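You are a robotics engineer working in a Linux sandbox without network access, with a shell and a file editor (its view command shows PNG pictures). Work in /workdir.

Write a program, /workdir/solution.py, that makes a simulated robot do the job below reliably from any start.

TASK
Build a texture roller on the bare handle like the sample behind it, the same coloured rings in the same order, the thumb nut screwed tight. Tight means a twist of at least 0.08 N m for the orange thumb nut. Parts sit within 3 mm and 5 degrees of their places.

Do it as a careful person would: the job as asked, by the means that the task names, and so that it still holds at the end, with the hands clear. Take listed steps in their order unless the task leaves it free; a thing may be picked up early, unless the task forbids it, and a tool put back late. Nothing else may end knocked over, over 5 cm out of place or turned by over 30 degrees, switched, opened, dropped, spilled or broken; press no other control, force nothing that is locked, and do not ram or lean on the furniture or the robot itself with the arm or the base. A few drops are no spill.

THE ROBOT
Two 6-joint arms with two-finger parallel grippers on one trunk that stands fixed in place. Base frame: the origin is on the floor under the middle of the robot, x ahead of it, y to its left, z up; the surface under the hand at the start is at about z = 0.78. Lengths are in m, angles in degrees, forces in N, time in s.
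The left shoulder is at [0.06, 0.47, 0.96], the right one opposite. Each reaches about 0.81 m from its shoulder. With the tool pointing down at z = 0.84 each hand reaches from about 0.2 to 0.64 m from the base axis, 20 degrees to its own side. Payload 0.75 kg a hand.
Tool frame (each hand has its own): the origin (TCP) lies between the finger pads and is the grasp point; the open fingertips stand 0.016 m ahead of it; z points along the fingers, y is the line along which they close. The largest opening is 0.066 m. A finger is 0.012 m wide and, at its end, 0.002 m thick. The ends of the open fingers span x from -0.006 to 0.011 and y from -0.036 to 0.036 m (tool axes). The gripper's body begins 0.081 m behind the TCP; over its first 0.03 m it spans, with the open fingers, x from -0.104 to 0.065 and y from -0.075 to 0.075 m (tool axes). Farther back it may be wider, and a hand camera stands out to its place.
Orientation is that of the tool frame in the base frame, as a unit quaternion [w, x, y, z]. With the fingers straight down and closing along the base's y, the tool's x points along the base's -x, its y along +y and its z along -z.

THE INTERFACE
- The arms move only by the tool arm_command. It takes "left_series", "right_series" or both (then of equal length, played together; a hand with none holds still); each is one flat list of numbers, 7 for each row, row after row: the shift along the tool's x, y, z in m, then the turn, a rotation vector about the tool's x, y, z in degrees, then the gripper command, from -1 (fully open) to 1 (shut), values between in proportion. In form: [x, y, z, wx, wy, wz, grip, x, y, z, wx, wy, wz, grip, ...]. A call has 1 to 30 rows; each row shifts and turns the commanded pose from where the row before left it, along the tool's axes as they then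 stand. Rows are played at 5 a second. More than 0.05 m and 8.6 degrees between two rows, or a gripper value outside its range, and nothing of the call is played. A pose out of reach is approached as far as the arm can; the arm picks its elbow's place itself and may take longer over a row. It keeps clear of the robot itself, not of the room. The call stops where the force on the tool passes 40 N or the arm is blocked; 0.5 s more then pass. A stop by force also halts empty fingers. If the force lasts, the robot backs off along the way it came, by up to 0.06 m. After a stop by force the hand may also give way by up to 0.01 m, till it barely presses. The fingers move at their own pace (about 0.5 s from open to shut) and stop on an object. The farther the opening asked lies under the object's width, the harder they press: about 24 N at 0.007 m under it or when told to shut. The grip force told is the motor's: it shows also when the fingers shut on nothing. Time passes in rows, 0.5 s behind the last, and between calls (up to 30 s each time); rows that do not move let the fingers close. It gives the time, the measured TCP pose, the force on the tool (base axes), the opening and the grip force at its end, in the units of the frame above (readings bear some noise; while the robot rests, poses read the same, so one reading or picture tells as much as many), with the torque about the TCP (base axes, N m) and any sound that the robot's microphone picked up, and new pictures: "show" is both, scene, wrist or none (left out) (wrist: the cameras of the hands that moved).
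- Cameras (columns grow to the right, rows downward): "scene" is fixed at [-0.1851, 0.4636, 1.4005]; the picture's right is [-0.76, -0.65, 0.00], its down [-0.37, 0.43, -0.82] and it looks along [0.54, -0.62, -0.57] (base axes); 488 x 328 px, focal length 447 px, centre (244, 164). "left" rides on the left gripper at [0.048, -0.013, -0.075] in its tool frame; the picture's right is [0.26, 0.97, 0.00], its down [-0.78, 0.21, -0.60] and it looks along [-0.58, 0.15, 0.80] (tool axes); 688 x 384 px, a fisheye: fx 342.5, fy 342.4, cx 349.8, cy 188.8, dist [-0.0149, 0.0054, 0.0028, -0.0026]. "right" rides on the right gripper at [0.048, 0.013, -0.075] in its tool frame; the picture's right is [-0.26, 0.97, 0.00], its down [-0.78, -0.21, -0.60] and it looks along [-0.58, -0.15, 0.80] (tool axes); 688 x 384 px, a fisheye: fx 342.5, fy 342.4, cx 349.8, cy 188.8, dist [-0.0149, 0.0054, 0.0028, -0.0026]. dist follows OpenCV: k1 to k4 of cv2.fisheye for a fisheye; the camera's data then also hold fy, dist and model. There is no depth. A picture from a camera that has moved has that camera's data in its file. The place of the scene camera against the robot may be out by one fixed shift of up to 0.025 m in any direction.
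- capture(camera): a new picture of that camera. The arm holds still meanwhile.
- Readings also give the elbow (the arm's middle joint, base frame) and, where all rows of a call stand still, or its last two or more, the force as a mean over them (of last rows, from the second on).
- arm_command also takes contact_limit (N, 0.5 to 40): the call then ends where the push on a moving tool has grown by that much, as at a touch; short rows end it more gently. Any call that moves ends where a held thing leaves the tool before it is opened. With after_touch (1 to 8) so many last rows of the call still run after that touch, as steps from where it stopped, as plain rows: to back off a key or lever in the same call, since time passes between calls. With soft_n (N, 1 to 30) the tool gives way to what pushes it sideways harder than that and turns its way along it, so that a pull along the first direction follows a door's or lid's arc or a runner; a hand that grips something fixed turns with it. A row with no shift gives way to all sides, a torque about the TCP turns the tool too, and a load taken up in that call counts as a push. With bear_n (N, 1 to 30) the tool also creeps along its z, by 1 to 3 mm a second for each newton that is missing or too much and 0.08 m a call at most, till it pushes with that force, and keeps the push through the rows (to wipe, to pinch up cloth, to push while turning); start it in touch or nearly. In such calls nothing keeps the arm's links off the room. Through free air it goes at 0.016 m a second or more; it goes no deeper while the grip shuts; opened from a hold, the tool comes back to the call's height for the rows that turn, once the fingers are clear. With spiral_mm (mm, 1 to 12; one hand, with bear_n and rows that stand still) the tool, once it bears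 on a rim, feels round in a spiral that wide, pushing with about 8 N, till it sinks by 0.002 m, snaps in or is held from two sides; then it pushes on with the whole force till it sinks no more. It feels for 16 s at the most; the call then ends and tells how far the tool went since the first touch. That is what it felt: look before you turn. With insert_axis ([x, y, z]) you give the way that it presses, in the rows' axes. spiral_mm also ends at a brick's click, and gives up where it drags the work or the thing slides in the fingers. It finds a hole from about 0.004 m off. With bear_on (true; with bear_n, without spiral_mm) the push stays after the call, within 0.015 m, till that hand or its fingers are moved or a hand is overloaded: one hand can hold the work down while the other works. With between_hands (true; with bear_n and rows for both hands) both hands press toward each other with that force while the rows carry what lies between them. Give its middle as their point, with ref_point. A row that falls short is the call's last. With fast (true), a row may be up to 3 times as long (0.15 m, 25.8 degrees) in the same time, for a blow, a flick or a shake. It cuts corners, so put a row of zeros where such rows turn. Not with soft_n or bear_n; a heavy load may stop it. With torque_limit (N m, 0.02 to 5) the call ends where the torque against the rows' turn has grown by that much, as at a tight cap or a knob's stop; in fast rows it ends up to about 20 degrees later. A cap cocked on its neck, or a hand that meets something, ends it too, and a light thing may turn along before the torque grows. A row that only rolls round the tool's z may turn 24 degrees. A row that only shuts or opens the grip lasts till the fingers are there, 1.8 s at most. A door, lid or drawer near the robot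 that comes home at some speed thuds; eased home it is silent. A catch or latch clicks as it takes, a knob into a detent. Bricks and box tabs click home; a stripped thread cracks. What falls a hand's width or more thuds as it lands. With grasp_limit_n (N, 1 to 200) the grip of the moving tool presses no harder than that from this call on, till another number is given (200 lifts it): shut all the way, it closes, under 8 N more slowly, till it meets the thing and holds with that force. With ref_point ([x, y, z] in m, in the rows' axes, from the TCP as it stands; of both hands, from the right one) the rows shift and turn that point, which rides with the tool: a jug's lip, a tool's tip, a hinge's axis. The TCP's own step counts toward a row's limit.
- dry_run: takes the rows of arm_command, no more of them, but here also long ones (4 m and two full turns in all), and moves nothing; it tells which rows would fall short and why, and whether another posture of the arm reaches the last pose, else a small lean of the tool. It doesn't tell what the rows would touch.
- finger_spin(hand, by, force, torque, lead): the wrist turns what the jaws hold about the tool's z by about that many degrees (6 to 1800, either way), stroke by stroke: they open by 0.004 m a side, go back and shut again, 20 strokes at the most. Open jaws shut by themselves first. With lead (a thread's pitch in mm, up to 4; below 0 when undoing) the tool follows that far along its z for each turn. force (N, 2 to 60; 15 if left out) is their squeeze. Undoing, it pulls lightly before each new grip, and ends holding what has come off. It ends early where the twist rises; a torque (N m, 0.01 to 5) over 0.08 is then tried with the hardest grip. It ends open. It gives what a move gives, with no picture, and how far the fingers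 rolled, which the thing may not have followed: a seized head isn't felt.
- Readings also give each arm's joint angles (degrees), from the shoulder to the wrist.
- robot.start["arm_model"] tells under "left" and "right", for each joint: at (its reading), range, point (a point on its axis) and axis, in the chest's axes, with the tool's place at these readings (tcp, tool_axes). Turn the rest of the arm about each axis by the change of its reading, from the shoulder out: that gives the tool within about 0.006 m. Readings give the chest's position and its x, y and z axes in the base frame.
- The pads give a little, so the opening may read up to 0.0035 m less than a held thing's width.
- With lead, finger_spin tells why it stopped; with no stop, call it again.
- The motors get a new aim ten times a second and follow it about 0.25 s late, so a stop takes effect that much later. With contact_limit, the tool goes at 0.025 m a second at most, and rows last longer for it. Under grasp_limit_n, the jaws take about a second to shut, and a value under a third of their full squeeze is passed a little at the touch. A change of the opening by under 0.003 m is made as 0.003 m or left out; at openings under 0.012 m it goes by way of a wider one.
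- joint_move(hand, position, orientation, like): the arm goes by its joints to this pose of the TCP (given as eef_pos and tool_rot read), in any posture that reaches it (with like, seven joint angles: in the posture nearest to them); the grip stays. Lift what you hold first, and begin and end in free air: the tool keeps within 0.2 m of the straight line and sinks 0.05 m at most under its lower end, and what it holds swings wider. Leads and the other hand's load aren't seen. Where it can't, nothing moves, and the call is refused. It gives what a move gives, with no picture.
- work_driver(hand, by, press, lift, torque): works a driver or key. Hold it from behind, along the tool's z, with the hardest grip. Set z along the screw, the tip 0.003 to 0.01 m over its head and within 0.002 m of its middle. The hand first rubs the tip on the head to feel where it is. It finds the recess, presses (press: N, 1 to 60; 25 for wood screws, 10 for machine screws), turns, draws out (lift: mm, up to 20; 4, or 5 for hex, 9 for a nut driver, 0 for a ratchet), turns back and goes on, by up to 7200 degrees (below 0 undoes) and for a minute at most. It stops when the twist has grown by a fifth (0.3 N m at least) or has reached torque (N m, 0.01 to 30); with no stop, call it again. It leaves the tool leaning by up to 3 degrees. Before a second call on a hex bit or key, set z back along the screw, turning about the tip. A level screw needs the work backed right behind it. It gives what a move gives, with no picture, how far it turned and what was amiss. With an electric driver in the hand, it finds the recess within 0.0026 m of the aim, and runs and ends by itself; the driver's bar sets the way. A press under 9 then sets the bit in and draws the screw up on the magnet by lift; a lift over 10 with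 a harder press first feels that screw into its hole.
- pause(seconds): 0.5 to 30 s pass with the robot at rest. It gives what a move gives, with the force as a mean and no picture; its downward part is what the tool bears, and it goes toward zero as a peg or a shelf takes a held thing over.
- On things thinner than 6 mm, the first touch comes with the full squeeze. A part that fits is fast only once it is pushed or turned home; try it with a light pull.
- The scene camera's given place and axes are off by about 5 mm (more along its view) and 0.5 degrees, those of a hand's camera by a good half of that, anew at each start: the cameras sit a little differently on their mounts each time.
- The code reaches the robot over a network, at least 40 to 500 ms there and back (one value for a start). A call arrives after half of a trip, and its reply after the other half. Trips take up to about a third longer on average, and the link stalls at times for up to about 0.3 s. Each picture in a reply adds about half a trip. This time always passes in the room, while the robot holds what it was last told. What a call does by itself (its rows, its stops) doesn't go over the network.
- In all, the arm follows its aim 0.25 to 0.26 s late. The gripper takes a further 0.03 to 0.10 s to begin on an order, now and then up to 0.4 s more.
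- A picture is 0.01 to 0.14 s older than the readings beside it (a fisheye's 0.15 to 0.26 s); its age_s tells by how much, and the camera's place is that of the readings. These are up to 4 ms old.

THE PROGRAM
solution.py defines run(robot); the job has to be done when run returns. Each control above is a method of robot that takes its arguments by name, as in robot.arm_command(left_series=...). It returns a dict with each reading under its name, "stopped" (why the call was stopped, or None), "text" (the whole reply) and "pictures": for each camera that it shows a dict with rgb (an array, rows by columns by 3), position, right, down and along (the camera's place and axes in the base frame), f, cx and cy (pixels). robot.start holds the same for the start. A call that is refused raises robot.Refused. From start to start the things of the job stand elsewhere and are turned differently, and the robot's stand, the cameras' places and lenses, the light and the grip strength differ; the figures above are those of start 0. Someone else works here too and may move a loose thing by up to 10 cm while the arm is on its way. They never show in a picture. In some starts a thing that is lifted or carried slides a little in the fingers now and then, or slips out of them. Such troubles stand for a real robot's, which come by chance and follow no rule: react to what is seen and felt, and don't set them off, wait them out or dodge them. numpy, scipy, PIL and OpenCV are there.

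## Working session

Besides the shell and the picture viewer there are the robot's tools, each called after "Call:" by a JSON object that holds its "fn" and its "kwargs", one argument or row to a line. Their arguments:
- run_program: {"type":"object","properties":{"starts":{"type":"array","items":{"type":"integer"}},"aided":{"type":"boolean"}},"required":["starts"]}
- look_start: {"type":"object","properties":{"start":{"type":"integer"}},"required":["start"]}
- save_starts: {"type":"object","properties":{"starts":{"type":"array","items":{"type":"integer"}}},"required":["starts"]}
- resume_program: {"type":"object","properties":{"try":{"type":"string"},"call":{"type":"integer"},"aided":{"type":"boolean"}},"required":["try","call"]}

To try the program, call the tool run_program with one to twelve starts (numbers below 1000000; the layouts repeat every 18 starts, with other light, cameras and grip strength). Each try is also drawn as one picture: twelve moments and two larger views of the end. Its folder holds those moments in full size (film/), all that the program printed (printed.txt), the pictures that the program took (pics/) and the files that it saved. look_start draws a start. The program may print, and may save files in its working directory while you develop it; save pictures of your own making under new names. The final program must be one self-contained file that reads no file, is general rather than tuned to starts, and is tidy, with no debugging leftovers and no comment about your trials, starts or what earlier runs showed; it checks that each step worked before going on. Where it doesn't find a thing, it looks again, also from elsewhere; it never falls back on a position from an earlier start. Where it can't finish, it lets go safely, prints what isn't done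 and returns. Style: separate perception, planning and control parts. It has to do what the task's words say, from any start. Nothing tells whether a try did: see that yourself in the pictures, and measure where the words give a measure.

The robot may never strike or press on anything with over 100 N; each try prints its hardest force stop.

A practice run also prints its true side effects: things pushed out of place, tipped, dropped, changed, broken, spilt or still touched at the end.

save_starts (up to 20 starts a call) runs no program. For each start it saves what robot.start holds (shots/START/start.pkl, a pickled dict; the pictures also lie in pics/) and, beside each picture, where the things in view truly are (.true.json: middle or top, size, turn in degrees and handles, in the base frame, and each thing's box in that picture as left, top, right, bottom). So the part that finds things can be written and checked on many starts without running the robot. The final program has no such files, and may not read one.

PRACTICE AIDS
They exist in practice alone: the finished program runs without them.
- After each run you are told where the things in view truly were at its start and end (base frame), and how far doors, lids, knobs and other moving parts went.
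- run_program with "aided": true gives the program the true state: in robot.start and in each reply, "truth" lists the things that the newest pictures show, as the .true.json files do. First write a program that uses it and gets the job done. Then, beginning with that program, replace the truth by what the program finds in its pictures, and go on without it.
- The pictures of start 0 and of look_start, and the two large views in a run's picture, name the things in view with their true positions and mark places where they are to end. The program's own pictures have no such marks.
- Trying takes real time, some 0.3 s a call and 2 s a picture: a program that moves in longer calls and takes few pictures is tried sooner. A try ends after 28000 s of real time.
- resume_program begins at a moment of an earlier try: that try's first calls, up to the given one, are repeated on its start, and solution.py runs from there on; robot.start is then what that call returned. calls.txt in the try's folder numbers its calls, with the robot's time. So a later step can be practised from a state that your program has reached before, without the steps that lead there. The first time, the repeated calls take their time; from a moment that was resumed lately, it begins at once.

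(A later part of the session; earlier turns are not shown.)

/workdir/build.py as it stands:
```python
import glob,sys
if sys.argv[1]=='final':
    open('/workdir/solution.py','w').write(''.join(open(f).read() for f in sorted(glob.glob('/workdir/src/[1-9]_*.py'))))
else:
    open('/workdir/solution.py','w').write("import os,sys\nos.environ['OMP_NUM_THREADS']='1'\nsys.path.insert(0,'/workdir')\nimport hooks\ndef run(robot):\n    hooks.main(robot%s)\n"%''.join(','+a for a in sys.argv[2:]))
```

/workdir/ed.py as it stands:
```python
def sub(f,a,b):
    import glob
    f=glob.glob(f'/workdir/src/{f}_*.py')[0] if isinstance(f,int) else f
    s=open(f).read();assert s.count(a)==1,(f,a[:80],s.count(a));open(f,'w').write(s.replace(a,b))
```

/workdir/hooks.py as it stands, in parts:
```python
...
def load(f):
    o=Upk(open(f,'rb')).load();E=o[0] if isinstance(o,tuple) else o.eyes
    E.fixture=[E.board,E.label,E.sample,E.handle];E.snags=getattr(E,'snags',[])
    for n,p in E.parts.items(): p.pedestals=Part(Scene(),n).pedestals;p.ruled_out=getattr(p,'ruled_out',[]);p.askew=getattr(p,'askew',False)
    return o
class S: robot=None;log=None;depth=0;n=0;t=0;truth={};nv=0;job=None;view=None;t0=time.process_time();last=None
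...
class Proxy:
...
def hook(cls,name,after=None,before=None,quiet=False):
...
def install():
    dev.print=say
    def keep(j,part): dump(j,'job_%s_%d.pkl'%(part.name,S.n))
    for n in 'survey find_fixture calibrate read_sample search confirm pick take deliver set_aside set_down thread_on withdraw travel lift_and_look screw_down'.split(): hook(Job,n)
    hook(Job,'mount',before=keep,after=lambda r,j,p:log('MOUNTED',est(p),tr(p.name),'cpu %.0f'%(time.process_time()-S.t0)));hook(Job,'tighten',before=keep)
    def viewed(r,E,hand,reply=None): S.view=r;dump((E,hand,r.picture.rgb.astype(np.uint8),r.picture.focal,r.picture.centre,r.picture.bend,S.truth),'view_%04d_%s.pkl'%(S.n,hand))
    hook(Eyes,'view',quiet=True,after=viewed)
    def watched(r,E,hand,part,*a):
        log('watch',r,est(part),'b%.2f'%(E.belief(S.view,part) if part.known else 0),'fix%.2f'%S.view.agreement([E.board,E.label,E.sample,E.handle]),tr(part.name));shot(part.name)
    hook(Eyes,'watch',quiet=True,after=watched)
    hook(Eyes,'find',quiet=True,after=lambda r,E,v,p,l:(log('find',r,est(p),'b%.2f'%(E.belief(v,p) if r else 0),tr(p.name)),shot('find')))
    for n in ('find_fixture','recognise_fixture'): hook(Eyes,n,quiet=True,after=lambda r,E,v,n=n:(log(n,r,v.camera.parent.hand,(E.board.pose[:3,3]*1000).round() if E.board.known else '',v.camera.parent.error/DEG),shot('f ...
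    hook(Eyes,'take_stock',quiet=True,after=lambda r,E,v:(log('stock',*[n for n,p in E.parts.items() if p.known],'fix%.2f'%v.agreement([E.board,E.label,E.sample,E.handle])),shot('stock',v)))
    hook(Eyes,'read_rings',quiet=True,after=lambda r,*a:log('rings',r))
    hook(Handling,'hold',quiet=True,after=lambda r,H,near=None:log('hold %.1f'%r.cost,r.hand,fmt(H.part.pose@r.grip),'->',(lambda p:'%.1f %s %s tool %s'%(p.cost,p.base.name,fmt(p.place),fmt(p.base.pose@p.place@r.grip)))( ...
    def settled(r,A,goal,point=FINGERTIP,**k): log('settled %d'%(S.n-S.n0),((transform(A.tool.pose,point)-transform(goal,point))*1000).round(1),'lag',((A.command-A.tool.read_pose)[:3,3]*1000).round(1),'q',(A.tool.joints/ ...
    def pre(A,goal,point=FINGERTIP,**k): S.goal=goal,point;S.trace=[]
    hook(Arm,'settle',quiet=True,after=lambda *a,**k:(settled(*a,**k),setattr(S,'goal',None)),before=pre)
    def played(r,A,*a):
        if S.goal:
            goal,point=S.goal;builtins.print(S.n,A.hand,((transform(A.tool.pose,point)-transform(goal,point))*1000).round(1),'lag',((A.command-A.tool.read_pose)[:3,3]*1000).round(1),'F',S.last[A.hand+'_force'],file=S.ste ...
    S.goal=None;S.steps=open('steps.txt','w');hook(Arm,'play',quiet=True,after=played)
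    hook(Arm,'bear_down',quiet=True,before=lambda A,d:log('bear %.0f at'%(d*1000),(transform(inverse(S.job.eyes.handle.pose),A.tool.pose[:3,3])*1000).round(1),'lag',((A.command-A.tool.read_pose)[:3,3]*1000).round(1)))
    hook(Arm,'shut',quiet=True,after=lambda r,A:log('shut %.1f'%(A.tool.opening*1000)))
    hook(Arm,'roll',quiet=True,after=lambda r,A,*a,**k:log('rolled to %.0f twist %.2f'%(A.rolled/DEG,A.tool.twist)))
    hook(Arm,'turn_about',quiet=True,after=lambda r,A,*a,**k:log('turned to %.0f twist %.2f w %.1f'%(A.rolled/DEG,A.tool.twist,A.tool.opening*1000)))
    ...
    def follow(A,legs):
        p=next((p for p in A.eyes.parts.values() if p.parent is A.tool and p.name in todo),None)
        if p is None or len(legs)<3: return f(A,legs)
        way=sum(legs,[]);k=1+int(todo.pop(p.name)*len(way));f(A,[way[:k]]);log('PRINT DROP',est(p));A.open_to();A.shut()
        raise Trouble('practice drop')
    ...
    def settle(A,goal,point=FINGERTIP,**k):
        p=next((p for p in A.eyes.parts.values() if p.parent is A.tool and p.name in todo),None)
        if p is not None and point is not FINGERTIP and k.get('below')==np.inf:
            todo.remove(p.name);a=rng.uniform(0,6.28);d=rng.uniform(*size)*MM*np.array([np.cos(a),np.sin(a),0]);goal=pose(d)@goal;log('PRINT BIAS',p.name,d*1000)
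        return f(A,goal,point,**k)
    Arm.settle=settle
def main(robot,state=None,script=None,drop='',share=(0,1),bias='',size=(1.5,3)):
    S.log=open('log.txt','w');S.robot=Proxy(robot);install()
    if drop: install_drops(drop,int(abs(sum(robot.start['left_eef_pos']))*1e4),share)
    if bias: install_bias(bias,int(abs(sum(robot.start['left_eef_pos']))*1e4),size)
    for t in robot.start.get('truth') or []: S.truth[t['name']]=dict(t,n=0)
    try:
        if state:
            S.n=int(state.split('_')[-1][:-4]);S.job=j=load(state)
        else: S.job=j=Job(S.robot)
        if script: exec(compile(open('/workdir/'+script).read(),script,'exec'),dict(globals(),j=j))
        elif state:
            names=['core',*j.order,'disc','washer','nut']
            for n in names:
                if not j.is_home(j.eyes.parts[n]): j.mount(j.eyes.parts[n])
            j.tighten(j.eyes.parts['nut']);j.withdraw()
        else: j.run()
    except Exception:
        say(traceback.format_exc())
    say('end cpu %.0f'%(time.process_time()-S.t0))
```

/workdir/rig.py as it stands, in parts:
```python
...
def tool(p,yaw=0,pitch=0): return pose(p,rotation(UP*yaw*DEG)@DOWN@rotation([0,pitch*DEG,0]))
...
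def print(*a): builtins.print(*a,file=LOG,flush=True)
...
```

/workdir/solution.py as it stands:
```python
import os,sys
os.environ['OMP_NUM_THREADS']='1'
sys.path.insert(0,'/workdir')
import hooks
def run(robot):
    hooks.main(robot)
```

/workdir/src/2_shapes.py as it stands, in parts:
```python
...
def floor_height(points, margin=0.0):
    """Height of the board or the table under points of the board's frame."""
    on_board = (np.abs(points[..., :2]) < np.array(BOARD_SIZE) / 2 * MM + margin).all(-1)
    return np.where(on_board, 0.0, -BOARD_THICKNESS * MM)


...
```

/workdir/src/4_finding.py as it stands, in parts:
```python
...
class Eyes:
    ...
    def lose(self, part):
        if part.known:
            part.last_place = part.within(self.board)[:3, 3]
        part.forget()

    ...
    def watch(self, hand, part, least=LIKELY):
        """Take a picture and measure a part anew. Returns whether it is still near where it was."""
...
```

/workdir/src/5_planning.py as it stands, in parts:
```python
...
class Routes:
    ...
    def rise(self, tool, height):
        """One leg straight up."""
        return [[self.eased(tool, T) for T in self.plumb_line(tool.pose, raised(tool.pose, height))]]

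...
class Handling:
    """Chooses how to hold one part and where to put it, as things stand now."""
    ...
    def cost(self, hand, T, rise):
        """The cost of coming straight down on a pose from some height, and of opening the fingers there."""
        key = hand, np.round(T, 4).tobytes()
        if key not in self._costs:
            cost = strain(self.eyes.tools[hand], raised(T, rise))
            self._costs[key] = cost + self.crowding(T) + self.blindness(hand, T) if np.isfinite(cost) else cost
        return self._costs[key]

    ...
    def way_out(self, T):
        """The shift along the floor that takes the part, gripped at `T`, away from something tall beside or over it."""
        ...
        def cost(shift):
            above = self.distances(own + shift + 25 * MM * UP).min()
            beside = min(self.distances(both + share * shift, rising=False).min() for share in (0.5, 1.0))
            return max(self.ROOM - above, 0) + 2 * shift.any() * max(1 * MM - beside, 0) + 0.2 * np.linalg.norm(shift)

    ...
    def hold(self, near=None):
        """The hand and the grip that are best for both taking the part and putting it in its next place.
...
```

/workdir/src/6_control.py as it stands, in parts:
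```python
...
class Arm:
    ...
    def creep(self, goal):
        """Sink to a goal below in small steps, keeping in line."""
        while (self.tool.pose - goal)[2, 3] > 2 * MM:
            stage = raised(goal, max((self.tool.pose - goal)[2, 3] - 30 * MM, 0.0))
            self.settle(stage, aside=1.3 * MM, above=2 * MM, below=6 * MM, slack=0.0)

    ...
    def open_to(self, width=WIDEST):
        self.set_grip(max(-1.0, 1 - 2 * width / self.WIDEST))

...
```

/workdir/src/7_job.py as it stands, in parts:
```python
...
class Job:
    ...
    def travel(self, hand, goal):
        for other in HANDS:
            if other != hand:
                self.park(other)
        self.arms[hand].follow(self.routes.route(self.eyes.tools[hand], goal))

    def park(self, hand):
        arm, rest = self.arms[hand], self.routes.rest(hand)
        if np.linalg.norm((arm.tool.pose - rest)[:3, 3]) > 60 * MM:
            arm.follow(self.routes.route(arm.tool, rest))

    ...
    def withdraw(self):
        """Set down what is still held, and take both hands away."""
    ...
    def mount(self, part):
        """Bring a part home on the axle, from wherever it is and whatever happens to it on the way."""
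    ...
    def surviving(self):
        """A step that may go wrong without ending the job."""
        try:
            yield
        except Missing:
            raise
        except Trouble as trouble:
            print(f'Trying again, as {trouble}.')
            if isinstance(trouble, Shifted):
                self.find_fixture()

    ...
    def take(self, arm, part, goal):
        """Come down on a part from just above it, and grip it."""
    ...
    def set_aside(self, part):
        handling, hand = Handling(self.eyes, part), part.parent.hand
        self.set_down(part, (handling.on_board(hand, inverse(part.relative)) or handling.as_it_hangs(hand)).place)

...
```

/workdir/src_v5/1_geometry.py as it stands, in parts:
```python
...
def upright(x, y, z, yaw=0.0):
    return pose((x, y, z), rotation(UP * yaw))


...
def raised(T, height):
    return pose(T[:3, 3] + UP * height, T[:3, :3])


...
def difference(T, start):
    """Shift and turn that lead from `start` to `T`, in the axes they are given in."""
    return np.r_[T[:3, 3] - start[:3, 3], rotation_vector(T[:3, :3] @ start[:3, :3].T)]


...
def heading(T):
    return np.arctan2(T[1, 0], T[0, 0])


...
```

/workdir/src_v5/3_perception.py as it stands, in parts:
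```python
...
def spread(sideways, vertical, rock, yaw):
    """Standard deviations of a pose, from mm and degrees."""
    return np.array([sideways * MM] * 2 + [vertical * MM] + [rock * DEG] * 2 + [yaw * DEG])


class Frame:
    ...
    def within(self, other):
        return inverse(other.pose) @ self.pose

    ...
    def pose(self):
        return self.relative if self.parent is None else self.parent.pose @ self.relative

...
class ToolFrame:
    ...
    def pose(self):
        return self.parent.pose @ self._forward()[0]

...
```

```bash
cd /workdir; cat > tight.py <<'E'
# practice: put a part down at tight spots, then let the job take it from there
cfg=json.load(open('/workdir/tight.json'));E=j.eyes;p=E.parts[cfg['part']]
def put_at(x,y):
    was=p.relative;z=float(floor_height(np.array([x,y,0])*MM,-5*MM))
    p.put(E.board,upright(x*MM,y*MM,z,0.1),spread(1,1,1,1));H=Handling(E,p);h=H.hold();target=p.pose@h.grip;out=H.way_out(target)
    say('TARGET',x,y,'%.1f'%h.cost,h.hand,fmt(target),'out',out*1000)
    p.put(E.board,was,spread(1,.5,.5,2));H=Handling(E,p)
    grips=[upright(0,0,0,a)@h.grip for a in np.arange(0,360,90 if p.name=='core' else 15)*DEG]
    g=min(grips,key=lambda g:H.cost(h.hand,p.pose@g,.02))
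    arm=j.arms[h.hand];arm.open_to(p.kind.opening);j.travel(h.hand,raised(p.pose@g,.045));E.watch(h.hand,p)
    g=min([upright(0,0,0,a)@h.grip for a in np.arange(0,360,90 if p.name=='core' else 5)*DEG],key=lambda g:np.linalg.norm(difference(p.pose@g,arm.tool.pose)[3:]))
    j.take(arm,p,p.pose@g)
    T=pose(out)@target;j.travel(h.hand,raised(T,.12));E.watch(h.hand,p);arm.creep(raised(T,.05));E.watch(h.hand,p);arm.creep(raised(T,.004))
    arm.settle(raised(target,.002),aside=1.5*MM,above=np.inf,below=3*MM)
    arm.settle(target,aside=2*MM,above=.8*MM,below=np.inf,slack=8*MM)
    w=p.within(E.board);arm.open_to(p.kind.opening);p.put(E.board,upright(w[0,3],w[1,3],z,heading(w)),spread(2,.5,.5,3))
    arm.follow(j.routes.rise(arm.tool,.03));E.watch(h.hand,p);say('PUT',est(p),tr(p.name));j.park(h.hand);E.lose(p)
deliver=Job.deliver
class Done(Exception): pass
for k,(x,y) in enumerate(cfg['spots']):
    put_at(x,y)
    if k+1<len(cfg['spots']):
        def aside(self,part): self.set_aside(part);raise Done
        Job.deliver=aside
        try: j.mount(p)
        except Done: pass
        Job.deliver=deliver;j.arms['left'].follow(j.routes.rise(E.tools['left'],.02));j.arms['right'].follow(j.routes.rise(E.tools['right'],.02))
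    else: j.mount(p)
    say('AFTER',k,{n:(t['tilt'],t['centre']) for n,t in S.truth.items() if n in('sample roller','bare roller handle')})
j.withdraw()
E
echo '{"part":"yellow","spots":[[34,65],[52,80],[-10,66],[10,14]]}' > tight.json; python build.py dev "state='/workdir/runs/045_start1403/job_yellow_92.pkl'" "script='tight.py'"
```

```text
(no output)
```

Call:
{"fn": "resume_program", "kwargs": {
  "try": "045_start1403",
  "call": 92,
  "aided": true
}}

```text
start 1403: the program ran to its end; ended at 640 s after 342 calls; force stops 0; side effects: none; picture: runs/047_start1403/film.png
truly, at the start (base frame, m): square core middle [0.487, -0.005, 0.822], turned -91.0 degrees; blue texture ring middle [0.468, 0.203, 0.795], turned -90.0 degrees; yellow texture ring middle [0.546, 0.123, 0.795], turned -90.0 degrees; red texture ring middle [0.39, 0.203, 0.795], turned -90.0 degrees; green texture ring middle [0.39, 0.123, 0.795], turned -90.0 degrees; black texture ring middle [0.546, 0.203, 0.795], turned -90.0 degrees; white end disc middle [0.518, -0.257, 0.799], turned -90.0 degrees; steel washer middle [0.423, -0.193, 0.798], turned -90.0 degrees; orange thumb nut middle [0.496, -0.345, 0.787], turned -7.0 degrees; purple texture ring middle [0.468, 0.123, 0.795], turned -90.0 degrees; bare roller handle middle [0.418, -0.053, 0.84], turned -90.0 degrees; roller board middle [0.468, -0.025, 0.79], turned -90.0 degrees; sample roller middle [0.546, -0.049, 0.842], turned -90.0 degrees; black marker middle [0.653, -0.298, 0.788], turned -137.0 degrees
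truly, at the end (base frame, m): square core middle [0.418, 0.014, 0.84], turned -149.0 degrees; blue texture ring middle [0.418, 0.014, 0.818], turned -149.0 degrees; yellow texture ring middle [0.468, 0.215, 0.795], turned -30.0 degrees; red texture ring middle [0.39, 0.203, 0.795], turned -90.0 degrees; green texture ring middle [0.39, 0.123, 0.795], turned -90.0 degrees; black texture ring middle [0.546, 0.203, 0.795], turned -90.0 degrees; white end disc middle [0.518, -0.257, 0.799], turned -90.0 degrees; steel washer middle [0.423, -0.193, 0.798], turned -90.0 degrees; orange thumb nut middle [0.496, -0.345, 0.787], turned -7.0 degrees; purple texture ring middle [0.468, 0.123, 0.795], turned -90.0 degrees
92 TARGET 34 65 7.5 left [502.  44. 807.] yaw-69 lean20 out [-4.    6.93  0.  ]
159 PUT yellow[board] [34.9 64.1] z-0.1 yaw-10 tilt0.1 TRUE [35. 64.] z[ 0. 12.] yaw-100.0 tilt0
219 AFTER 0 {'bare roller handle': (0, [0.418, -0.053, 0.84]), 'sample roller': (0, [0.546, -0.049, 0.842])}
219 TARGET 52 80 3.4 left [520.  61. 808.] yaw-84 lean20 out [-4.    6.93  0.  ]
286 PUT yellow[board] [51.7 80.7] z-0.1 yaw-24 tilt0.0 TRUE [51. 80.] z[ 0. 12.] yaw-114.0 tilt0
317 AFTER 1 {'bare roller handle': (0, [0.418, -0.053, 0.84]), 'sample roller': (0, [0.546, -0.049, 0.842])}
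317 TARGET -10 66 10.1 left [457.  45. 808.] yaw-114 lean10 out [4.   6.93 0.  ]
390 PUT yellow[board] [-9.2 65.7] z-0.1 yaw-54 tilt0.1 TRUE [-9. 65.] z[ 0. 12.] yaw-144.0 tilt0
432 AFTER 2 {'bare roller handle': (0, [0.418, -0.053, 0.84]), 'sample roller': (0, [0.546, -0.049, 0.842])}
432 TARGET 10 14 8.6 right [479. -16. 804.] yaw-84 lean30 out [0. 0. 0.]
434 Traceback (most recent call last):
  File "/workdir/hooks.py", line 130, in main
    if script: exec(compile(open('/workdir/'+script).read(),script,'exec'),dict(globals(),j=j))
               ~~~~^^^^^^^^^^^^^^^^^^^^^^^^^^^^^^^^^^^^^^^^^^^^^^^^^^^^^^^^^^^^^^^^^^^^^^^^^^^^
  File "tight.py", line 21, in <module>
    o=Upk(open(f,'rb')).load();E=o[0] if isinstance(o,tuple) else o.eyes
    ^^^^^^^^^^^
  File "tight.py", line 10, in put_at
    for i,sh in enumerate(k.shapes):
    
  File "/workdir/hooks.py", line 68, in g
    r=f(*a,**k)
  File "/workdir/src/7_job.py", line 43, in travel
    self.arms[hand].follow(self.routes.route(self.eyes.tools[hand], goal))
                           ~~~~~~~~~~~~~~~~~^^^^^^^^^^^^^^^^^^^^^^^^^^^^^
  File "/workdir/src/5_planning.py", line 102, in route
    raise Trouble(f'the {tool.hand} hand cannot reach its goal')
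dev.Trouble: the right hand cannot reach its goal

434 end cpu 46
```

```bash
cd /workdir; ./lg 047_start1403 159 440 'stock' | grep -v "^2[2-7]\|^3[2-8]" | cut -c1-170 | head -120
```

```text
159 watch True yellow[board] [34.9 64.1] z-0.1 yaw-10 tilt0.1 b1.17 fix0.63 TRUE [35 64] z[0 12] yaw-100.0 tilt0
159 PRINT PUT yellow[board] [34.9 64.1] z-0.1 yaw-10 tilt0.1 TRUE [35 64] z[0 12] yaw-100.0 tilt0
160 mount yellow
160 search yellow
160 travel left [443 66 972] yaw0 lean10
163 find True yellow[board] [35.1 63.9] z0.0 yaw-10 tilt0.0 b1.03 TRUE [35 64] z[0 12] yaw-100.0 tilt0
163 confirm yellow 0.8
163 travel left [437 57 972] yaw35 lean15
165 watch True yellow[board] [35.1 64 ] z-0.0 yaw-10 tilt0.1 b1.02 fix0.60 TRUE [35 64] z[0 12] yaw-100.0 tilt0
165 pick yellow
165 hold 7.6 left [502 45 807] yaw-70 lean20 -> 1.1 handle [0 0 75] yaw31 lean0 tool [418 18 882] yaw-29 lean20
166 travel left [502 45 892] yaw-70 lean20
178 settled 10 [0.7 -0.4 1.4] q[41 48 53 12 62 -34]
185 settled 7 [-0.5 0.5 -0.2] q[41 49 55 12 60 -35]
186 watch True yellow[board] [35 64] z-0.1 yaw-10 tilt0.1 b1.20 fix0.66 TRUE [35 64] z[0 12] yaw-100.0 tilt0
186 hold 7.6 left [503 45 807] yaw-70 lean20 -> 1.1 handle [0 0 75] yaw31 lean0 tool [418 18 883] yaw-29 lean20
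186 take left yellow [503 45 807] yaw-70 lean20
196 settled 10 [-0.3 1.1 -1.4] q[41 51 56 13 56 -35]
197 watch True yellow[board] [34.9 64 ] z-0.1 yaw-10 tilt0.0 b1.16 fix0.62 TRUE [35 64] z[0 12] yaw-100.0 tilt0
197 settled 0 [-0.1 1 4.3] q[41 51 56 13 56 -35]
200 settled 2 [-1.3 0.3 -0 ] q[41 52 57 13 55 -36]
201 shut 43.4
209 settled 8 [0 0.9 0.8] q[40 50 60 14 54 -36]
209 set_aside yellow
209 set_down yellow [0 240 0] yaw75 lean0
209 travel left [465 219 832] yaw16 lean20
212 watch True yellow[left] [2.1 238.6] z30.6 yaw75 tilt1.2 inhand[4.7 0.1 18.9] b1.13 fix0.68 TRUE [2 238] z[30 43] yaw-15.0 tilt1
212 settled 0 [2.1 -1.5 15.6] q[38 27 97 -20 45 67]
216 settled 3 [-0.6 -0 0.2] q[38 31 98 -23 42 70]
219 PRINT AFTER 0 {'bare roller handle': (0, [0.418, -0.053, 0.84]), 'sample roller': (0, [0.546, -0.049, 0.842])}
219 hold 3.4 left [520 61 808] yaw-84 lean20 -> 1.1 handle [0 0 75] yaw31 lean0 tool [418 19 883] yaw-59 lean20
219 PRINT TARGET 52 80 3.4 left [520 61 808] yaw-84 lean20 out [-4 6.93 0 ]
219 travel left [465 219 853] yaw15 lean20
280 settled 7 [-1.5 -0.5 -1 ] q[37 54 53 18 61 -55]
282 settled 2 [-0.2 0.5 0.1] q[37 56 50 18 62 -54]
283 settled 1 [0 0.7 0.2] q[37 56 49 17 62 -54]
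286 watch True yellow[board] [51.7 80.7] z-0.1 yaw-24 tilt0.0 b1.21 fix0.67 TRUE [51 80] z[0 12] yaw-114.0 tilt0
286 PRINT PUT yellow[board] [51.7 80.7] z-0.1 yaw-24 tilt0.0 TRUE [51 80] z[0 12] yaw-114.0 tilt0
287 mount yellow
287 search yellow
287 travel left [458 83 973] yaw0 lean10
290 find True yellow[board] [51.7 80.8] z0.1 yaw-24 tilt0.1 b1.03 TRUE [51 80] z[0 12] yaw-114.0 tilt0
290 confirm yellow 0.8
290 travel left [452 73 973] yaw35 lean15
292 watch True yellow[board] [51.7 80.7] z-0.0 yaw-24 tilt0.1 b0.97 fix0.62 TRUE [51 80] z[0 12] yaw-114.0 tilt0
292 pick yellow
292 hold 7.0 left [518 61 808] yaw-39 lean20 -> 1.1 handle [0 0 75] yaw-59 lean0 tool [418 19 883] yaw-74 lean20
293 travel left [518 61 853] yaw-39 lean20
295 watch True yellow[board] [51.7 80.8] z-0.1 yaw-24 tilt0.0 b1.22 fix0.63 TRUE [51 80] z[0 12] yaw-114.0 tilt0
295 hold 7.0 left [518 62 808] yaw-39 lean20 -> 1.1 handle [0 0 75] yaw-59 lean0 tool [418 19 883] yaw-74 lean20
295 take left yellow [518 62 808] yaw-39 lean20
297 watch True yellow[board] [51.6 80.8] z-0.1 yaw-24 tilt0.1 b1.19 fix0.63 TRUE [51 80] z[0 12] yaw-114.0 tilt0
297 settled 0 [-1.1 1.1 4.4] q[42 49 60 -0 52 3]
300 settled 2 [0.2 0.5 0.2] q[42 51 60 -0 50 3]
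301 shut 43.4
309 settled 8 [2.2 -0.4 4.5] q[42 49 63 -0 49 2]
309 set_aside yellow
309 set_down yellow [0 240 0] yaw30 lean0
309 travel left [466 220 833] yaw15 lean20
311 watch True yellow[left] [0.7 238.5] z31.8 yaw30 tilt0.7 inhand[6.2 0 18.6] b1.13 fix0.66 TRUE [1 238] z[31 44] yaw-60.0 tilt1
311 settled 0 [0.8 -1.5 16.8] q[38 27 97 -22 45 67]
314 settled 2 [-1.2 0.6 0.3] q[38 31 98 -24 42 70]
317 PRINT AFTER 1 {'bare roller handle': (0, [0.418, -0.053, 0.84]), 'sample roller': (0, [0.546, -0.049, 0.842])}
317 hold 10.1 left [457 45 808] yaw-114 lean10 -> 0.7 handle [0 0 75] yaw31 lean0 tool [419 17 883] yaw-89 lean10
317 PRINT TARGET -10 66 10.1 left [457 45 808] yaw-114 lean10 out [4 6.93 0 ]
317 travel left [466 220 853] yaw-30 lean10
319 watch True yellow[board] [-0.8 240.8] z0.0 yaw30 tilt0.1 b1.23 fix0.68 TRUE [-1 240] z[0 12] yaw-60.0 tilt0
319 take left yellow [466 220 808] yaw-30 lean10
390 watch True yellow[board] [-9.2 65.7] z-0.1 yaw-54 tilt0.1 b1.20 fix0.63 TRUE [-9 65] z[0 12] yaw-144.0 tilt0
390 PRINT PUT yellow[board] [-9.2 65.7] z-0.1 yaw-54 tilt0.1 TRUE [-9 65] z[0 12] yaw-144.0 tilt0
391 mount yellow
391 search yellow
391 travel left [411 57 973] yaw0 lean5
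394 find True yellow[board] [-9.1 65.7] z-0.1 yaw36 tilt0.0 b0.84 TRUE [-9 65] z[0 12] yaw-144.0 tilt0
394 confirm yellow 0.8
394 travel left [407 49 973] yaw35 lean10
396 watch True yellow[board] [-9.1 65.8] z-0.0 yaw36 tilt0.0 b0.88 fix0.65 TRUE [-9 65] z[0 12] yaw-144.0 tilt0
396 pick yellow
396 hold 10.6 left [459 47 808] yaw-99 lean20 -> 1.2 handle [0 0 75] yaw121 lean0 tool [417 18 883] yaw-14 lean20
397 travel left [459 47 853] yaw-99 lean20
400 watch True yellow[board] [-9.2 65.5] z-0.2 yaw36 tilt0.1 b1.18 fix0.61 TRUE [-9 65] z[0 12] yaw-144.0 tilt0
400 hold 11.3 left [458 46 808] yaw-99 lean20 -> 1.2 handle [0 0 75] yaw121 lean0 tool [417 18 883] yaw-14 lean20
400 take left yellow [458 46 808] yaw-99 lean20
413 settled 13 [-0.6 -0.8 0.5] q[41 48 61 21 62 -67]
414 watch True yellow[board] [-9.2 65.5] z-0.2 yaw36 tilt0.1 b1.18 fix0.60 TRUE [-9 65] z[0 12] yaw-144.0 tilt0
414 settled 0 [-0.6 -0.8 7.3] q[41 48 61 21 62 -67]
416 settled 1 [-0.8 0.6 0.7] q[41 50 61 21 60 -68]
417 shut 44.0
421 settled 4 [-0.5 1.2 0.5] q[40 50 60 21 61 -68]
421 set_aside yellow
421 set_down yellow [0 240 0] yaw150 lean0
421 travel left [464 219 833] yaw15 lean20
424 watch True yellow[left] [0.5 237.1] z28.8 yaw150 tilt0.7 inhand[5.4 0.1 19.5] b1.16 fix0.68 TRUE [1 237] z[28 41] yaw-30.0 tilt1
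424 settled 0 [0.6 -2.9 13.8] q[38 28 97 -21 45 67]
429 settled 4 [-0.3 -0.3 0.2] q[38 31 98 -23 41 69]
432 PRINT AFTER 2 {'bare roller handle': (0, [0.418, -0.053, 0.84]), 'sample roller': (0, [0.546, -0.049, 0.842])}
432 hold 8.6 right [479 -16 804] yaw-84 lean30 -> 3.0 handle [0 0 75] yaw-59 lean0 tool [410 12 879] yaw-149 lean30
432 PRINT TARGET 10 14 8.6 right [479 -16 804] yaw-84 lean30 out [0 0 0]
433 travel right [470 228 849] yaw60 lean30
434 PRINT Traceback (most recent call last):
434 PRINT end cpu 46
```

```bash
cd /workdir; python - <<'E'
from ed import sub
sub('hooks.py',"def main(robot,state=None,script=None,","""def install_odd(seed):
    rng=np.random.default_rng(seed);offs={c:rng.choice([15,30,45,60,75]) for c in RING_OUTLINES};f=Handling.__init__
    def init(H,E,p):
        f(H,E,p)
        if p.name in offs and not p.held: H.YAWS=(offs[p.name]+np.arange(0,360,90))*DEG
    Handling.__init__=init
def main(robot,odd=False,state=None,script=None,""")
sub('hooks.py',"    if drop: install_drops","    if odd: install_odd(int(abs(sum(robot.start['left_eef_pos']))*1e4))\n    if drop: install_drops")
sub('hooks.py',"    hook(Arm,'shut'","    hook(Arm,'follow',quiet=True,after=lambda r,A,l:builtins.print(S.n,'FOLLOW',((A.tool.read_pose-A.command)[:3,3]*1000).round(1),file=S.steps,flush=True))\n    hook(Arm,'shut'")
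E
python build.py dev odd=True
```

```text
(no output)
```

Call:
{"fn": "run_program", "kwargs": {
  "starts": [110,111,112,113],
  "aided": true
}}

```text
start 110: the program ran to its end; ended at 751 s after 462 calls; force stops 0; side effects: none; picture: runs/048_start110/film.png
truly, at the start (base frame, m): square core middle [0.315, -0.041, 0.822], turned 31.0 degrees; blue texture ring middle [0.418, 0.203, 0.795], turned -90.0 degrees; yellow texture ring middle [0.496, 0.123, 0.795], turned -90.0 degrees; red texture ring middle [0.34, 0.203, 0.795], turned -90.0 degrees; green texture ring middle [0.34, 0.123, 0.795], turned -90.0 degrees; black texture ring middle [0.496, 0.203, 0.795], turned -90.0 degrees; white end disc middle [0.468, -0.257, 0.799], turned -90.0 degrees; steel washer middle [0.373, -0.193, 0.798], turned -90.0 degrees; orange thumb nut middle [0.393, -0.274, 0.796], turned -80.0 degrees; purple texture ring middle [0.418, 0.123, 0.795], turned -90.0 degrees; bare roller handle middle [0.368, -0.053, 0.84], turned -90.0 degrees; sample roller middle [0.496, -0.049, 0.842], turned -90.0 degrees; roller board middle [0.418, -0.025, 0.79], turned -90.0 degrees; black ink pad lid middle [0.643, -0.124, 0.794], turned -138.0 degrees; black marker middle [0.603, -0.298, 0.788], turned -137.0 degrees; black ink pad middle [0.643, -0.124, 0.787], turned -138.0 degrees
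truly, at the end (base frame, m): square core middle [0.367, 0.016, 0.84], turned 28.0 degrees; blue texture ring middle [0.368, 0.016, 0.818], turned -152.0 degrees; yellow texture ring middle [0.368, 0.016, 0.83], turned -62.0 degrees; red texture ring middle [0.368, 0.016, 0.842], turned -152.0 degrees; green texture ring middle [0.368, 0.016, 0.854], turned -152.0 degrees; black texture ring middle [0.368, 0.016, 0.866], turned -62.0 degrees; white end disc middle [0.367, 0.016, 0.875], turned -59.0 degrees; orange thumb nut middle [0.367, 0.016, 0.888], turned -23.0 degrees; purple texture ring middle [0.418, 0.123, 0.795], turned -90.0 degrees; black marker middle [0.603, -0.298, 0.788], turned -137.0 degrees; bare roller handle middle [0.366, -0.052, 0.84], turned -91.0 degrees; roller board middle [0.417, -0.025, 0.79], turned -90.0 degrees
459 The roller is built (blue, yellow, red, green, black); the nut took a twist of 0.52 N m.
462 end cpu 87

start 111: the program ran to its end; ended at 631 s after 407 calls; force stops 0; side effects: none; picture: runs/048_start111/film.png
truly, at the start (base frame, m): square core middle [0.26, -0.03, 0.822], turned 41.0 degrees; blue texture ring middle [0.368, 0.153, 0.795], turned -90.0 degrees; yellow texture ring middle [0.446, 0.073, 0.795], turned -90.0 degrees; red texture ring middle [0.29, 0.153, 0.795], turned -90.0 degrees; green texture ring middle [0.29, 0.073, 0.795], turned -90.0 degrees; black texture ring middle [0.446, 0.153, 0.795], turned -90.0 degrees; white end disc middle [0.418, -0.307, 0.799], turned -90.0 degrees; steel washer middle [0.323, -0.243, 0.798], turned -90.0 degrees; orange thumb nut middle [0.387, -0.379, 0.787], turned 165.0 degrees; purple texture ring middle [0.368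, 0.073, 0.795], turned -90.0 degrees; sample roller middle [0.446, -0.099, 0.842], turned -90.0 degrees; bare roller handle middle [0.318, -0.103, 0.84], turned -90.0 degrees; roller board middle [0.368, -0.075, 0.79], turned -90.0 degrees
truly, at the end (base frame, m): square core middle [0.317, -0.036, 0.84], turned 60.0 degrees; blue texture ring middle [0.316, -0.037, 0.818], turned -120.0 degrees; yellow texture ring middle [0.316, -0.037, 0.83], turned -120.0 degrees; red texture ring middle [0.316, -0.037, 0.842], turned 150.0 degrees; green texture ring middle [0.316, -0.037, 0.854], turned -30.0 degrees; black texture ring middle [0.316, -0.037, 0.866], turned -120.0 degrees; white end disc middle [0.317, -0.036, 0.875], turned -61.0 degrees; steel washer middle [0.316, -0.036, 0.879], turned -43.0 degrees; orange thumb nut middle [0.317, -0.036, 0.888], turned -145.0 degrees; black marker middle [0.553, -0.348, 0.788], turned -137.0 degrees; bare roller handle middle [0.316, -0.103, 0.84], turned -90.0 degrees; purple texture ring middle [0.368, 0.072, 0.795], turned -90.0 degrees; roller board middle [0.367, -0.076, 0.79], turned -90.0 degrees; ochre paint tube cap middle [0.613, -0.29, 0.799], turned 118.0 degrees; sample roller middle [0.445, -0.1, 0.842], turned -90.0 degrees; white paper scrap middle [0.604, -0.246, 0.78], its own corners [[0.57, -0.242, 0.78], [0.578, -0.306, 0.78], [0.633, -0.23, 0.78], [0.633, -0.203, 0.78]], 100% lying open
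403 The roller is built (blue, yellow, red, green, black); the nut took a twist of 0.25 N m.
407 end cpu 60

start 112: the program ran to its end; ended at 956 s after 540 calls; force stops 0; side effects: none; picture: runs/048_start112/film.png
truly, at the start (base frame, m): square core middle [0.419, -0.22, 0.813], turned -89.0 degrees; blue texture ring middle [0.518, 0.303, 0.795], turned -90.0 degrees; yellow texture ring middle [0.596, 0.223, 0.795], turned -90.0 degrees; red texture ring middle [0.44, 0.303, 0.795], turned -90.0 degrees; green texture ring middle [0.44, 0.223, 0.795], turned -90.0 degrees; black texture ring middle [0.596, 0.303, 0.795], turned -90.0 degrees; white end disc middle [0.568, -0.157, 0.799], turned -90.0 degrees; steel washer middle [0.473, -0.093, 0.798], turned -90.0 degrees; orange thumb nut middle [0.485, -0.268, 0.787], turned -38.0 degrees; bare roller handle middle [0.468, 0.047, 0.84], turned -90.0 degrees; roller board middle [0.518, 0.075, 0.79], turned -90.0 degrees; purple texture ring middle [0.518, 0.223, 0.795], turned -90.0 degrees; sample roller middle [0.596, 0.051, 0.842], turned -90.0 degrees; black marker middle [0.703, -0.198, 0.788], turned -137.0 degrees
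truly, at the end (base frame, m): blue texture ring middle [0.466, 0.114, 0.818], turned -138.0 degrees; yellow texture ring middle [0.466, 0.114, 0.83], turned -138.0 degrees; red texture ring middle [0.466, 0.114, 0.842], turned -138.0 degrees; green texture ring middle [0.466, 0.114, 0.854], turned 132.0 degrees; black texture ring middle [0.466, 0.114, 0.866], turned -138.0 degrees; white end disc middle [0.466, 0.115, 0.875], turned 151.0 degrees; orange thumb nut middle [0.466, 0.114, 0.888], turned -38.0 degrees; purple texture ring middle [0.517, 0.222, 0.795], turned -91.0 degrees; bare roller handle middle [0.465, 0.047, 0.84], turned -91.0 degrees
537 The roller is built (blue, yellow, red, green, black); the nut took a twist of 0.53 N m.
540 end cpu 91

start 113: the program ran to its end; ended at 756 s after 482 calls; force stops 0; side effects: none; picture: runs/048_start113/film.png
truly, at the start (base frame, m): square core middle [0.555, -0.304, 0.813], turned -44.0 degrees; blue texture ring middle [0.518, 0.253, 0.795], turned -90.0 degrees; yellow texture ring middle [0.596, 0.173, 0.795], turned -90.0 degrees; red texture ring middle [0.44, 0.253, 0.795], turned -90.0 degrees; green texture ring middle [0.44, 0.173, 0.795], turned -90.0 degrees; black texture ring middle [0.596, 0.253, 0.795], turned -90.0 degrees; white end disc middle [0.568, -0.207, 0.799], turned -90.0 degrees; steel washer middle [0.473, -0.143, 0.798], turned -90.0 degrees; orange thumb nut middle [0.424, -0.33, 0.787], turned -137.0 degrees; bare roller handle middle [0.468, -0.003, 0.84], turned -90.0 degrees; roller board middle [0.518, 0.025, 0.79], turned -90.0 degrees; purple texture ring middle [0.518, 0.173, 0.795], turned -90.0 degrees; sample roller middle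 [0.596, 0.001, 0.842], turned -90.0 degrees; black marker middle [0.703, -0.248, 0.788], turned -137.0 degrees
truly, at the end (base frame, m): blue texture ring middle [0.468, 0.063, 0.818], turned -137.0 degrees; yellow texture ring middle [0.468, 0.063, 0.83], turned -137.0 degrees; red texture ring middle [0.468, 0.063, 0.842], turned -47.0 degrees; green texture ring middle [0.468, 0.063, 0.854], turned -47.0 degrees; black texture ring middle [0.468, 0.063, 0.866], turned -47.0 degrees; white end disc middle [0.468, 0.064, 0.875], turned -122.0 degrees; orange thumb nut middle [0.468, 0.064, 0.888], turned 104.0 degrees; purple texture ring middle [0.518, 0.172, 0.795], turned -90.0 degrees
truly, parts that move: punch button slides from 0 (shut) to 4 (open) mm: -0 at the start, -0 to -0 on the way, -0 at the end
479 The roller is built (blue, yellow, red, green, black); the nut took a twist of 0.34 N m.
482 end cpu 84
```

```bash
cd /workdir; cat runs/048_*/steps.txt | grep FOLLOW | tr -d '[]' | awk '{print $5}' | sort -n | awk '{a[NR]=$1} END{print NR,a[1],a[int(NR*.05)],a[int(NR/2)],a[int(NR*.95)],a[NR-2],a[NR-1],a[NR]}'; grep -h "hold " runs/048_start110/log.txt | head -12 | cut -c1-150; grep -h "shut" runs/048_*/log.txt | awk '{print $4}' | awk '$1>38' | tr '\n' ' '
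```

```text
191 -15.3 -13.6 0.6 7.2 8.1 9.5 10.
  31    92        hold 0.6 left [318. -40. 849.] yaw-58 lean10 -> 0.3 handle [ 0.  0. 95.] yaw30 lean0 tool [370.  16. 944.] yaw-60 lean10
  35   103        hold 0.6 left [320. -42. 849.] yaw-60 lean10 -> 0.3 handle [ 0.  0. 95.] yaw30 lean0 tool [372.  14. 943.] yaw-60 lean10
  62   136        hold 4.6 left [427. 200. 807.] yaw-76 lean0 -> 0.5 handle [ 0.  0. 75.] yaw-61 lean0 tool [372.  13. 882.] yaw-136 lean0
  65   144        hold 4.6 left [425. 202. 808.] yaw-75 lean0 -> 0.5 handle [ 0.  0. 75.] yaw-61 lean0 tool [372.  14. 883.] yaw-136 lean0
  93   179        hold 5.2 left [507. 126. 807.] yaw18 lean0 -> 0.5 handle [ 0.  0. 75.] yaw-152 lean0 tool [373.  14. 882.] yaw-121 lean0
  96   187        hold 5.3 left [509. 124. 807.] yaw17 lean0 -> 0.6 handle [ 0.  0. 75.] yaw-152 lean0 tool [376.  12. 882.] yaw-122 lean0
 133   231        hold 4.8 left [353. 202. 807.] yaw-30 lean0 -> 0.7 handle [ 0.  0. 75.] yaw-151 lean0 tool [374.  15. 882.] yaw179 lean0
 135   238        hold 4.8 left [353. 202. 807.] yaw-30 lean0 -> 0.7 handle [ 0.  0. 75.] yaw-151 lean0 tool [374.  15. 882.] yaw179 lean0
 176   285        hold 5.0 left [351. 123. 808.] yaw-15 lean10 -> 0.3 handle [ 0.  0. 75.] yaw-61 lean0 tool [378.  14. 882.] yaw-76 lean10
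 178   292        hold 5.0 left [351. 123. 808.] yaw-15 lean10 -> 0.3 handle [ 0.  0. 75.] yaw-61 lean0 tool [378.  14. 882.] yaw-76 lean10
 211   332        hold 4.8 left [507. 203. 807.] yaw-45 lean10 -> 0.4 handle [ 0.  0. 75.] yaw29 lean0 tool [379.  15. 882.] yaw-16 lean10
 213   338        hold 4.8 left [507. 203. 808.] yaw-45 lean10 -> 0.4 handle [ 0.  0. 75.] yaw29 lean0 tool [379.  15. 882.] yaw-16 lean10
43.4 43.4 43.4 43.4 44.2 43.6 44.2 43.6 43.6 43.6 44.0 43.4 43.4 43.4 43.4 44.0 43.4 43.4 43.4 43.4 
```

```bash
cd /workdir; for r in 040 041 042 043 044; do for d in runs/${r}_*; do n=$(grep -c "Trying\|slipped" $d/printed.txt); [ $n -gt 0 ] && echo "$d: $(grep "Trying\|slipped" $d/printed.txt | sed 's/Trying again, as //' | tr '\n' ' ')"; done; done; ls -d runs/03[1-9]* runs/04* | cut -d_ -f1 | uniq -c | tr '\n' ' '; for d in runs/03[1-7]_*; do n=$(grep -c "Trying\|slipped" $d/printed.txt); [ $n -gt 0 ] && echo "$d: $(grep "Trying\|slipped" $d/printed.txt | sed 's/Trying again, as //' | tr '\n' ' ')"; done
```

```text
runs/040_start86: 268 the left hand is held up. 274 the left hand is held up. 280 the left hand is held up. 341 the left hand is held up. 347 the left hand is held up. 352 the left hand is held up. 417 the left hand is held up. 423 the left hand is held up. 429 the left hand is held up. 488 the left hand is held up. 494 the left hand is held up. 500 the left hand is held up. 563 the left hand is held up. 569 the left hand is held up. 575 the left hand is held up. 634 the left hand is held up. 640 the left hand is held up. 646 the left hand is held up. 
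runs/044_start1400: the left hand is held up. the nut has not gone over the axle. 
runs/044_start1402: the black has moved. 
runs/044_start1403: the yellow has moved. the board is not where it was. 
runs/044_start1404: the blue is no longer where it was. 
runs/044_start1405: the left hand is held up. the nut has not gone over the axle. 
runs/044_start1406: the black has moved. 
runs/044_start1407: the right hand is held up. 
runs/044_start1411: the black is no longer where it was. 
     12 runs/031      12 runs/032       4 runs/033       1 runs/034       1 runs/035       1 runs/036       1 runs/037       8 runs/038       1 runs/039       1 runs/040       1 runs/041       1 runs/042       1 runs/043      12 runs/044       1 runs/045       1 runs/047       4 runs/048 runs/031_start217: the nut is no longer where it was. 
runs/031_start222: the blue is no longer where it was. 
runs/031_start223: the nut has not gone over the axle. 
runs/032_start1304: the green has moved. 
runs/032_start1305: the yellow has moved. 
runs/032_start1307: the core is no longer where it was. 
runs/032_start1310: the left hand is held up. 
runs/032_start1312: the green is no longer where it was. 
runs/032_start1313: the red has moved. 
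runs/032_start1315: the nut has not gone over the axle. 
runs/033_start94: 26 practice drop. 26 The core has slipped out of the fingers. 218 practice drop. 218 The green has slipped out of the fingers. 312 practice drop. 312 The disc has slipped out of the fingers. 432 practice drop. 432 The nut has slipped out of the fingers. 499 the left hand is held up. 
runs/033_start95: 26 practice drop. 26 The core has slipped out of the fingers. 192 practice drop. 192 The green has slipped out of the fingers. 281 practice drop. 281 The disc has slipped out of the fingers. 390 practice drop. 390 The nut has slipped out of the fingers. 425 the right hand is held up. 442 the right hand is held up. 460 the right hand is held up. 501 the left hand is held up. 529 the left hand is held up. 549 the left hand is held up. 590 the left hand is held up. 608 the left hand is held up. 623 the left hand is held up. 665 the left hand is held up. 683 the left hand is held up. 703 the left hand is held up. 748 the left hand is held up. 769 the left hand is held up. 786 the left hand is held up. 828 the left hand is held up. 
runs/033_start96: 26 practice drop. 26 The core has slipped out of the fingers. 53 the core has moved. 223 practice drop. 223 The green has slipped out of the fingers. 346 practice drop. 346 The disc has slipped out of the fingers. 421 practice drop. 421 The nut has slipped out of the fingers. 
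runs/033_start97: 27 practice drop. 27 The core has slipped out of the fingers. 
runs/034_start95: 435 the left hand is held up. 
runs/035_start95: 404 no hand can take the nut. 404 no hand can take the nut. 404 no hand can take the nut. 416 the left hand is held up. 422 the left hand is held up. 429 the left hand is held up. 448 the nut has moved. 453 the left hand is held up. 457 the nut has moved. 528 the left hand is held up. 533 the left hand is held up. 537 the nut has moved. 606 the nut has moved. 611 the left hand is held up. 615 the nut has moved. 623 the nut is no longer where it was. 
runs/036_start95: 383 no hand can take the nut. 383 no hand can take the nut. 383 no hand can take the nut. 441 no hand can take the nut. 441 no hand can take the nut. 441 no hand can take the nut. 497 no hand can take the nut. 497 no hand can take the nut. 497 no hand can take the nut. 553 no hand can take the nut. 553 no hand can take the nut. 553 no hand can take the nut. 609 no hand can take the nut. 609 no hand can take the nut. 609 no hand can take the nut. 665 no hand can take the nut. 665 no hand can take the nut. 665 no hand can take the nut. 
runs/037_start95: 409 the nut is no longer where it was. 
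```

```bash
cd /workdir; for s in 1400 1405 1407; do echo $s; awk '{printf "%s", ($4=="capture")?"("$1")":"a"}' runs/044_start$s/calls.txt | sed 's/aaaaaaaaaa/A/g'; echo; ls runs/044_start$s/pics/*.png | xargs -n1 basename | sed 's/.png//;s/_left/l/;s/_right/r/' | tr '\n' ' '; echo; done
```

```text
1400
aa(3)a(5)a(7)a(9)a(11)a(13)aa(16)a(18)aaa(22)a(24)aaaaaaaa(33)aaaaaaaaa(43)A(54)aa(57)aa(60)a(62)A(73)aa(76)Aaaa(90)aa(93)a(95)a(97)aaaaaaa(105)aa(108)AAaaa(132)aa(135)a(137)a(139)aaaa(144)aaaa(149)Aaaaa(164)aa(167)a(169)a(171)aaaaa(177)aaaa(182)Aaaaaaa(199)aa(202)a(204)a(206)aaaaa(212)aaa(216)Aaaaaaaa(234)aa(237)aaa(241)a(243)aaaaa(249)aaa(253)aaaaaaa(261)aa(264)aa(267)a(269)aaaa(274)A(285)a(287)aaaaa(293)A(304)A(315)aa(318)aaa(322)a(324)aaaaaa(331)aaaaaaaaa(341)a(343)aaaa(348)aaa(352)Aaaaaaaa(370)a(372)aaa(376)Aaaaaa(392)a(394)a(396)aaaaa(402)aaaaaaaaa(412)aa(415)a(417)a(419)A(430)aaaaaaaaa(440)AAaaa(464)AAaa(487)aaaaaaaa(496)aaaaaaaa(505)aaaaaaa(513)aaaaaaaa(522)Aaaaaa(538)aaa
000l 000r 000_scene 004l 007l 009l 012l 014l 017l 021r 024r 030l 032l 044l 056l 070l 074l 078l 081l 094l 098l 114l 118l 120l 123l 132l 135l 162l 166l 168l 170l 176l 182l 198l 201l 204l 206l 212l 218l 236l 239l 242l 244l 250l 255l 274l 277l 282r 284r 290r 295r 303r 306r 310r 312r 317r 329l 331l 338l 349l 361l 364l 368r 371r 378r 389l 391l 396l 400l 419l 421l 425l 442l 444l 446l 452l 463l 466l 468l 470l 482l 492l 517l 541l 551l 560l 569l 578l 595l 
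1405
aa(3)a(5)a(7)a(9)aa(12)a(14)aa(17)a(19)aaaaaa(26)aaaaaaa(34)a(36)aaaaa(42)Aaaaa(57)aaaaaaaa(66)aa(69)aa(72)a(74)aaaa(79)aa(82)Aaaaa(97)aa(100)a(102)a(104)aaaaaaaa(113)aaa(117)AAa(139)aa(142)a(144)a(146)aaaaa(152)aaaa(157)Aaaaa(172)aa(175)a(177)a(179)aaaaa(185)aaa(189)Aaaaaa(205)aa(208)a(210)a(212)aaaa(217)aa(220)Aaaaaa(236)aa(239)aaa(243)a(245)aaaaa(251)Aa(263)a(265)aaaaaaa(273)aaaaaaaa(282)aaaaaaaa(291)aa(294)aa(297)a(299)aaaa(304)A(315)Aa(327)aa(330)aaa(334)a(336)aaaaaa(343)aaaaaaa(351)a(353)aaaaa(359)aaaaa(365)Aaaaaa(381)a(383)aa(386)Aaaaaaa(403)a(405)a(407)aa(410)aaaaaaaa(419)aa(422)a(424)a(426)Aaaaaaaaa(445)aaaaaa(452)aaaaaaaaa(462)Aaaa(476)A(487)Aaa(500)A(511)Aaaaaa(527)Aa(539)aaa
000l 000r 000_scene 004l 006l 009l 011l 015r 018r 022r 024r 033r 043l 046l 053l 071l 082l 086l 090l 092l 098l 101l 118l 122l 124l 127l 137l 141l 166l 169l 172l 174l 181l 186l 202l 205l 208l 210l 217l 221l 238l 242l 244l 246l 252l 255l 272l 275l 280r 282r 288r 301l 304l 312l 322l 331l 334l 338l 340l 345l 357l 369l 372l 377r 379r 386r 395l 397l 403l 410l 426l 428l 431l 449l 451l 453l 456l 466l 469l 471l 473l 493l 500l 511l 526l 537l 551l 563l 579l 591l 
1407
aa(3)a(5)a(7)a(9)aa(12)a(14)aa(17)a(19)aaaaaaa(27)aaaaa(33)Aaa(46)aa(49)aaa(53)a(55)aaaa(60)aa(63)Aaaaaa(79)aa(82)aa(85)a(87)aaaaaaaa(96)aa(99)AA(120)aa(123)a(125)a(127)aaaaaa(134)aaaaa(140)Aaaaaaaa(158)aa(161)a(163)a(165)aaaaa(171)aaaaa(177)Aaaaaa(193)aa(196)a(198)a(200)aaaaaa(207)aaa(211)Aaaaa(226)aa(229)aaa(233)a(235)aaaaaa(242)aaaaa(248)aaaaaaa(256)aa(259)aa(262)a(264)aaaa(269)aa(272)aaaaaaa(280)aa(283)aa(286)a(288)aaaaa(294)aaaaaa(301)Aaaa(315)a(317)aaa(321)Aa(333)aa(336)a(338)a(340)Aaaaaaaaaa(360)aaaaaa(367)aaaaaaaa(376)A(387)aaaaaaaaa(397)aaaaaa(404)aaaaaaaa(413)A(424)Aa(436)aaaa
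000l 000r 000_scene 004l 006l 009l 011l 015r 018r 022r 024r 034r 041r 056r 060r 066l 068l 075l 078l 097l 100l 104l 106l 117l 120l 144l 147l 150l 152l 160l 166l 186l 189l 192l 194l 201l 207l 224l 227l 230l 232l 239l 244l 260l 263l 267r 270r 277r 284r 292r 295r 299r 301r 306r 309r 318r 321r 324r 326r 333r 340r 354r 357r 361r 373r 376r 379r 381r 402r 410r 419r 431r 442r 449r 459r 471r 483r 
```

Call:
{"fn": "save_starts", "kwargs": {
  "starts": [1400,1405,1407,223,1315,1310]
}}

```text
shots/1400: start.pkl, pics/000_scene.true.json, pics/000_right.true.json, pics/000_left.true.json
shots/1405: start.pkl, pics/000_scene.true.json, pics/000_right.true.json, pics/000_left.true.json
shots/1407: start.pkl, pics/000_scene.true.json, pics/000_right.true.json, pics/000_left.true.json
shots/223: start.pkl, pics/000_scene.true.json, pics/000_right.true.json, pics/000_left.true.json
shots/1315: start.pkl, pics/000_scene.true.json, pics/000_right.true.json, pics/000_left.true.json
shots/1310: start.pkl, pics/000_scene.true.json, pics/000_right.true.json, pics/000_left.true.json
```

```bash
cd /workdir; cat > mm.py <<'E'
import cv2,numpy as np,sys
# python mm.py run pic pic ... : crops round the fingertips
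d='runs/'+sys.argv[1]+'/pics/';ims=[]
for n in sys.argv[2:]:
    i=cv2.imread(d+n[:-1]+{'l':'_left','r':'_right'}[n[-1]]+'.png')
    i=((i[40:240,230:470]/255)**.75*255).astype('uint8');i=cv2.resize(i,None,fx=1.8,fy=1.8,interpolation=cv2.INTER_CUBIC);cv2.putText(i,n,(5,20),0,.7,(0,0,255),2);ims.append(i)
while len(ims)%4: ims.append(0*ims[0])
cv2.imwrite('v/m.jpg',np.vstack([np.hstack(ims[k:k+4]) for k in range(0,len(ims),4)]),[1,85])
E
python mm.py 044_start1400 400l 419l 421l 425l 442l 444l 446l 452l 463l 466l 468l 470l
```

```text
(no output)
```

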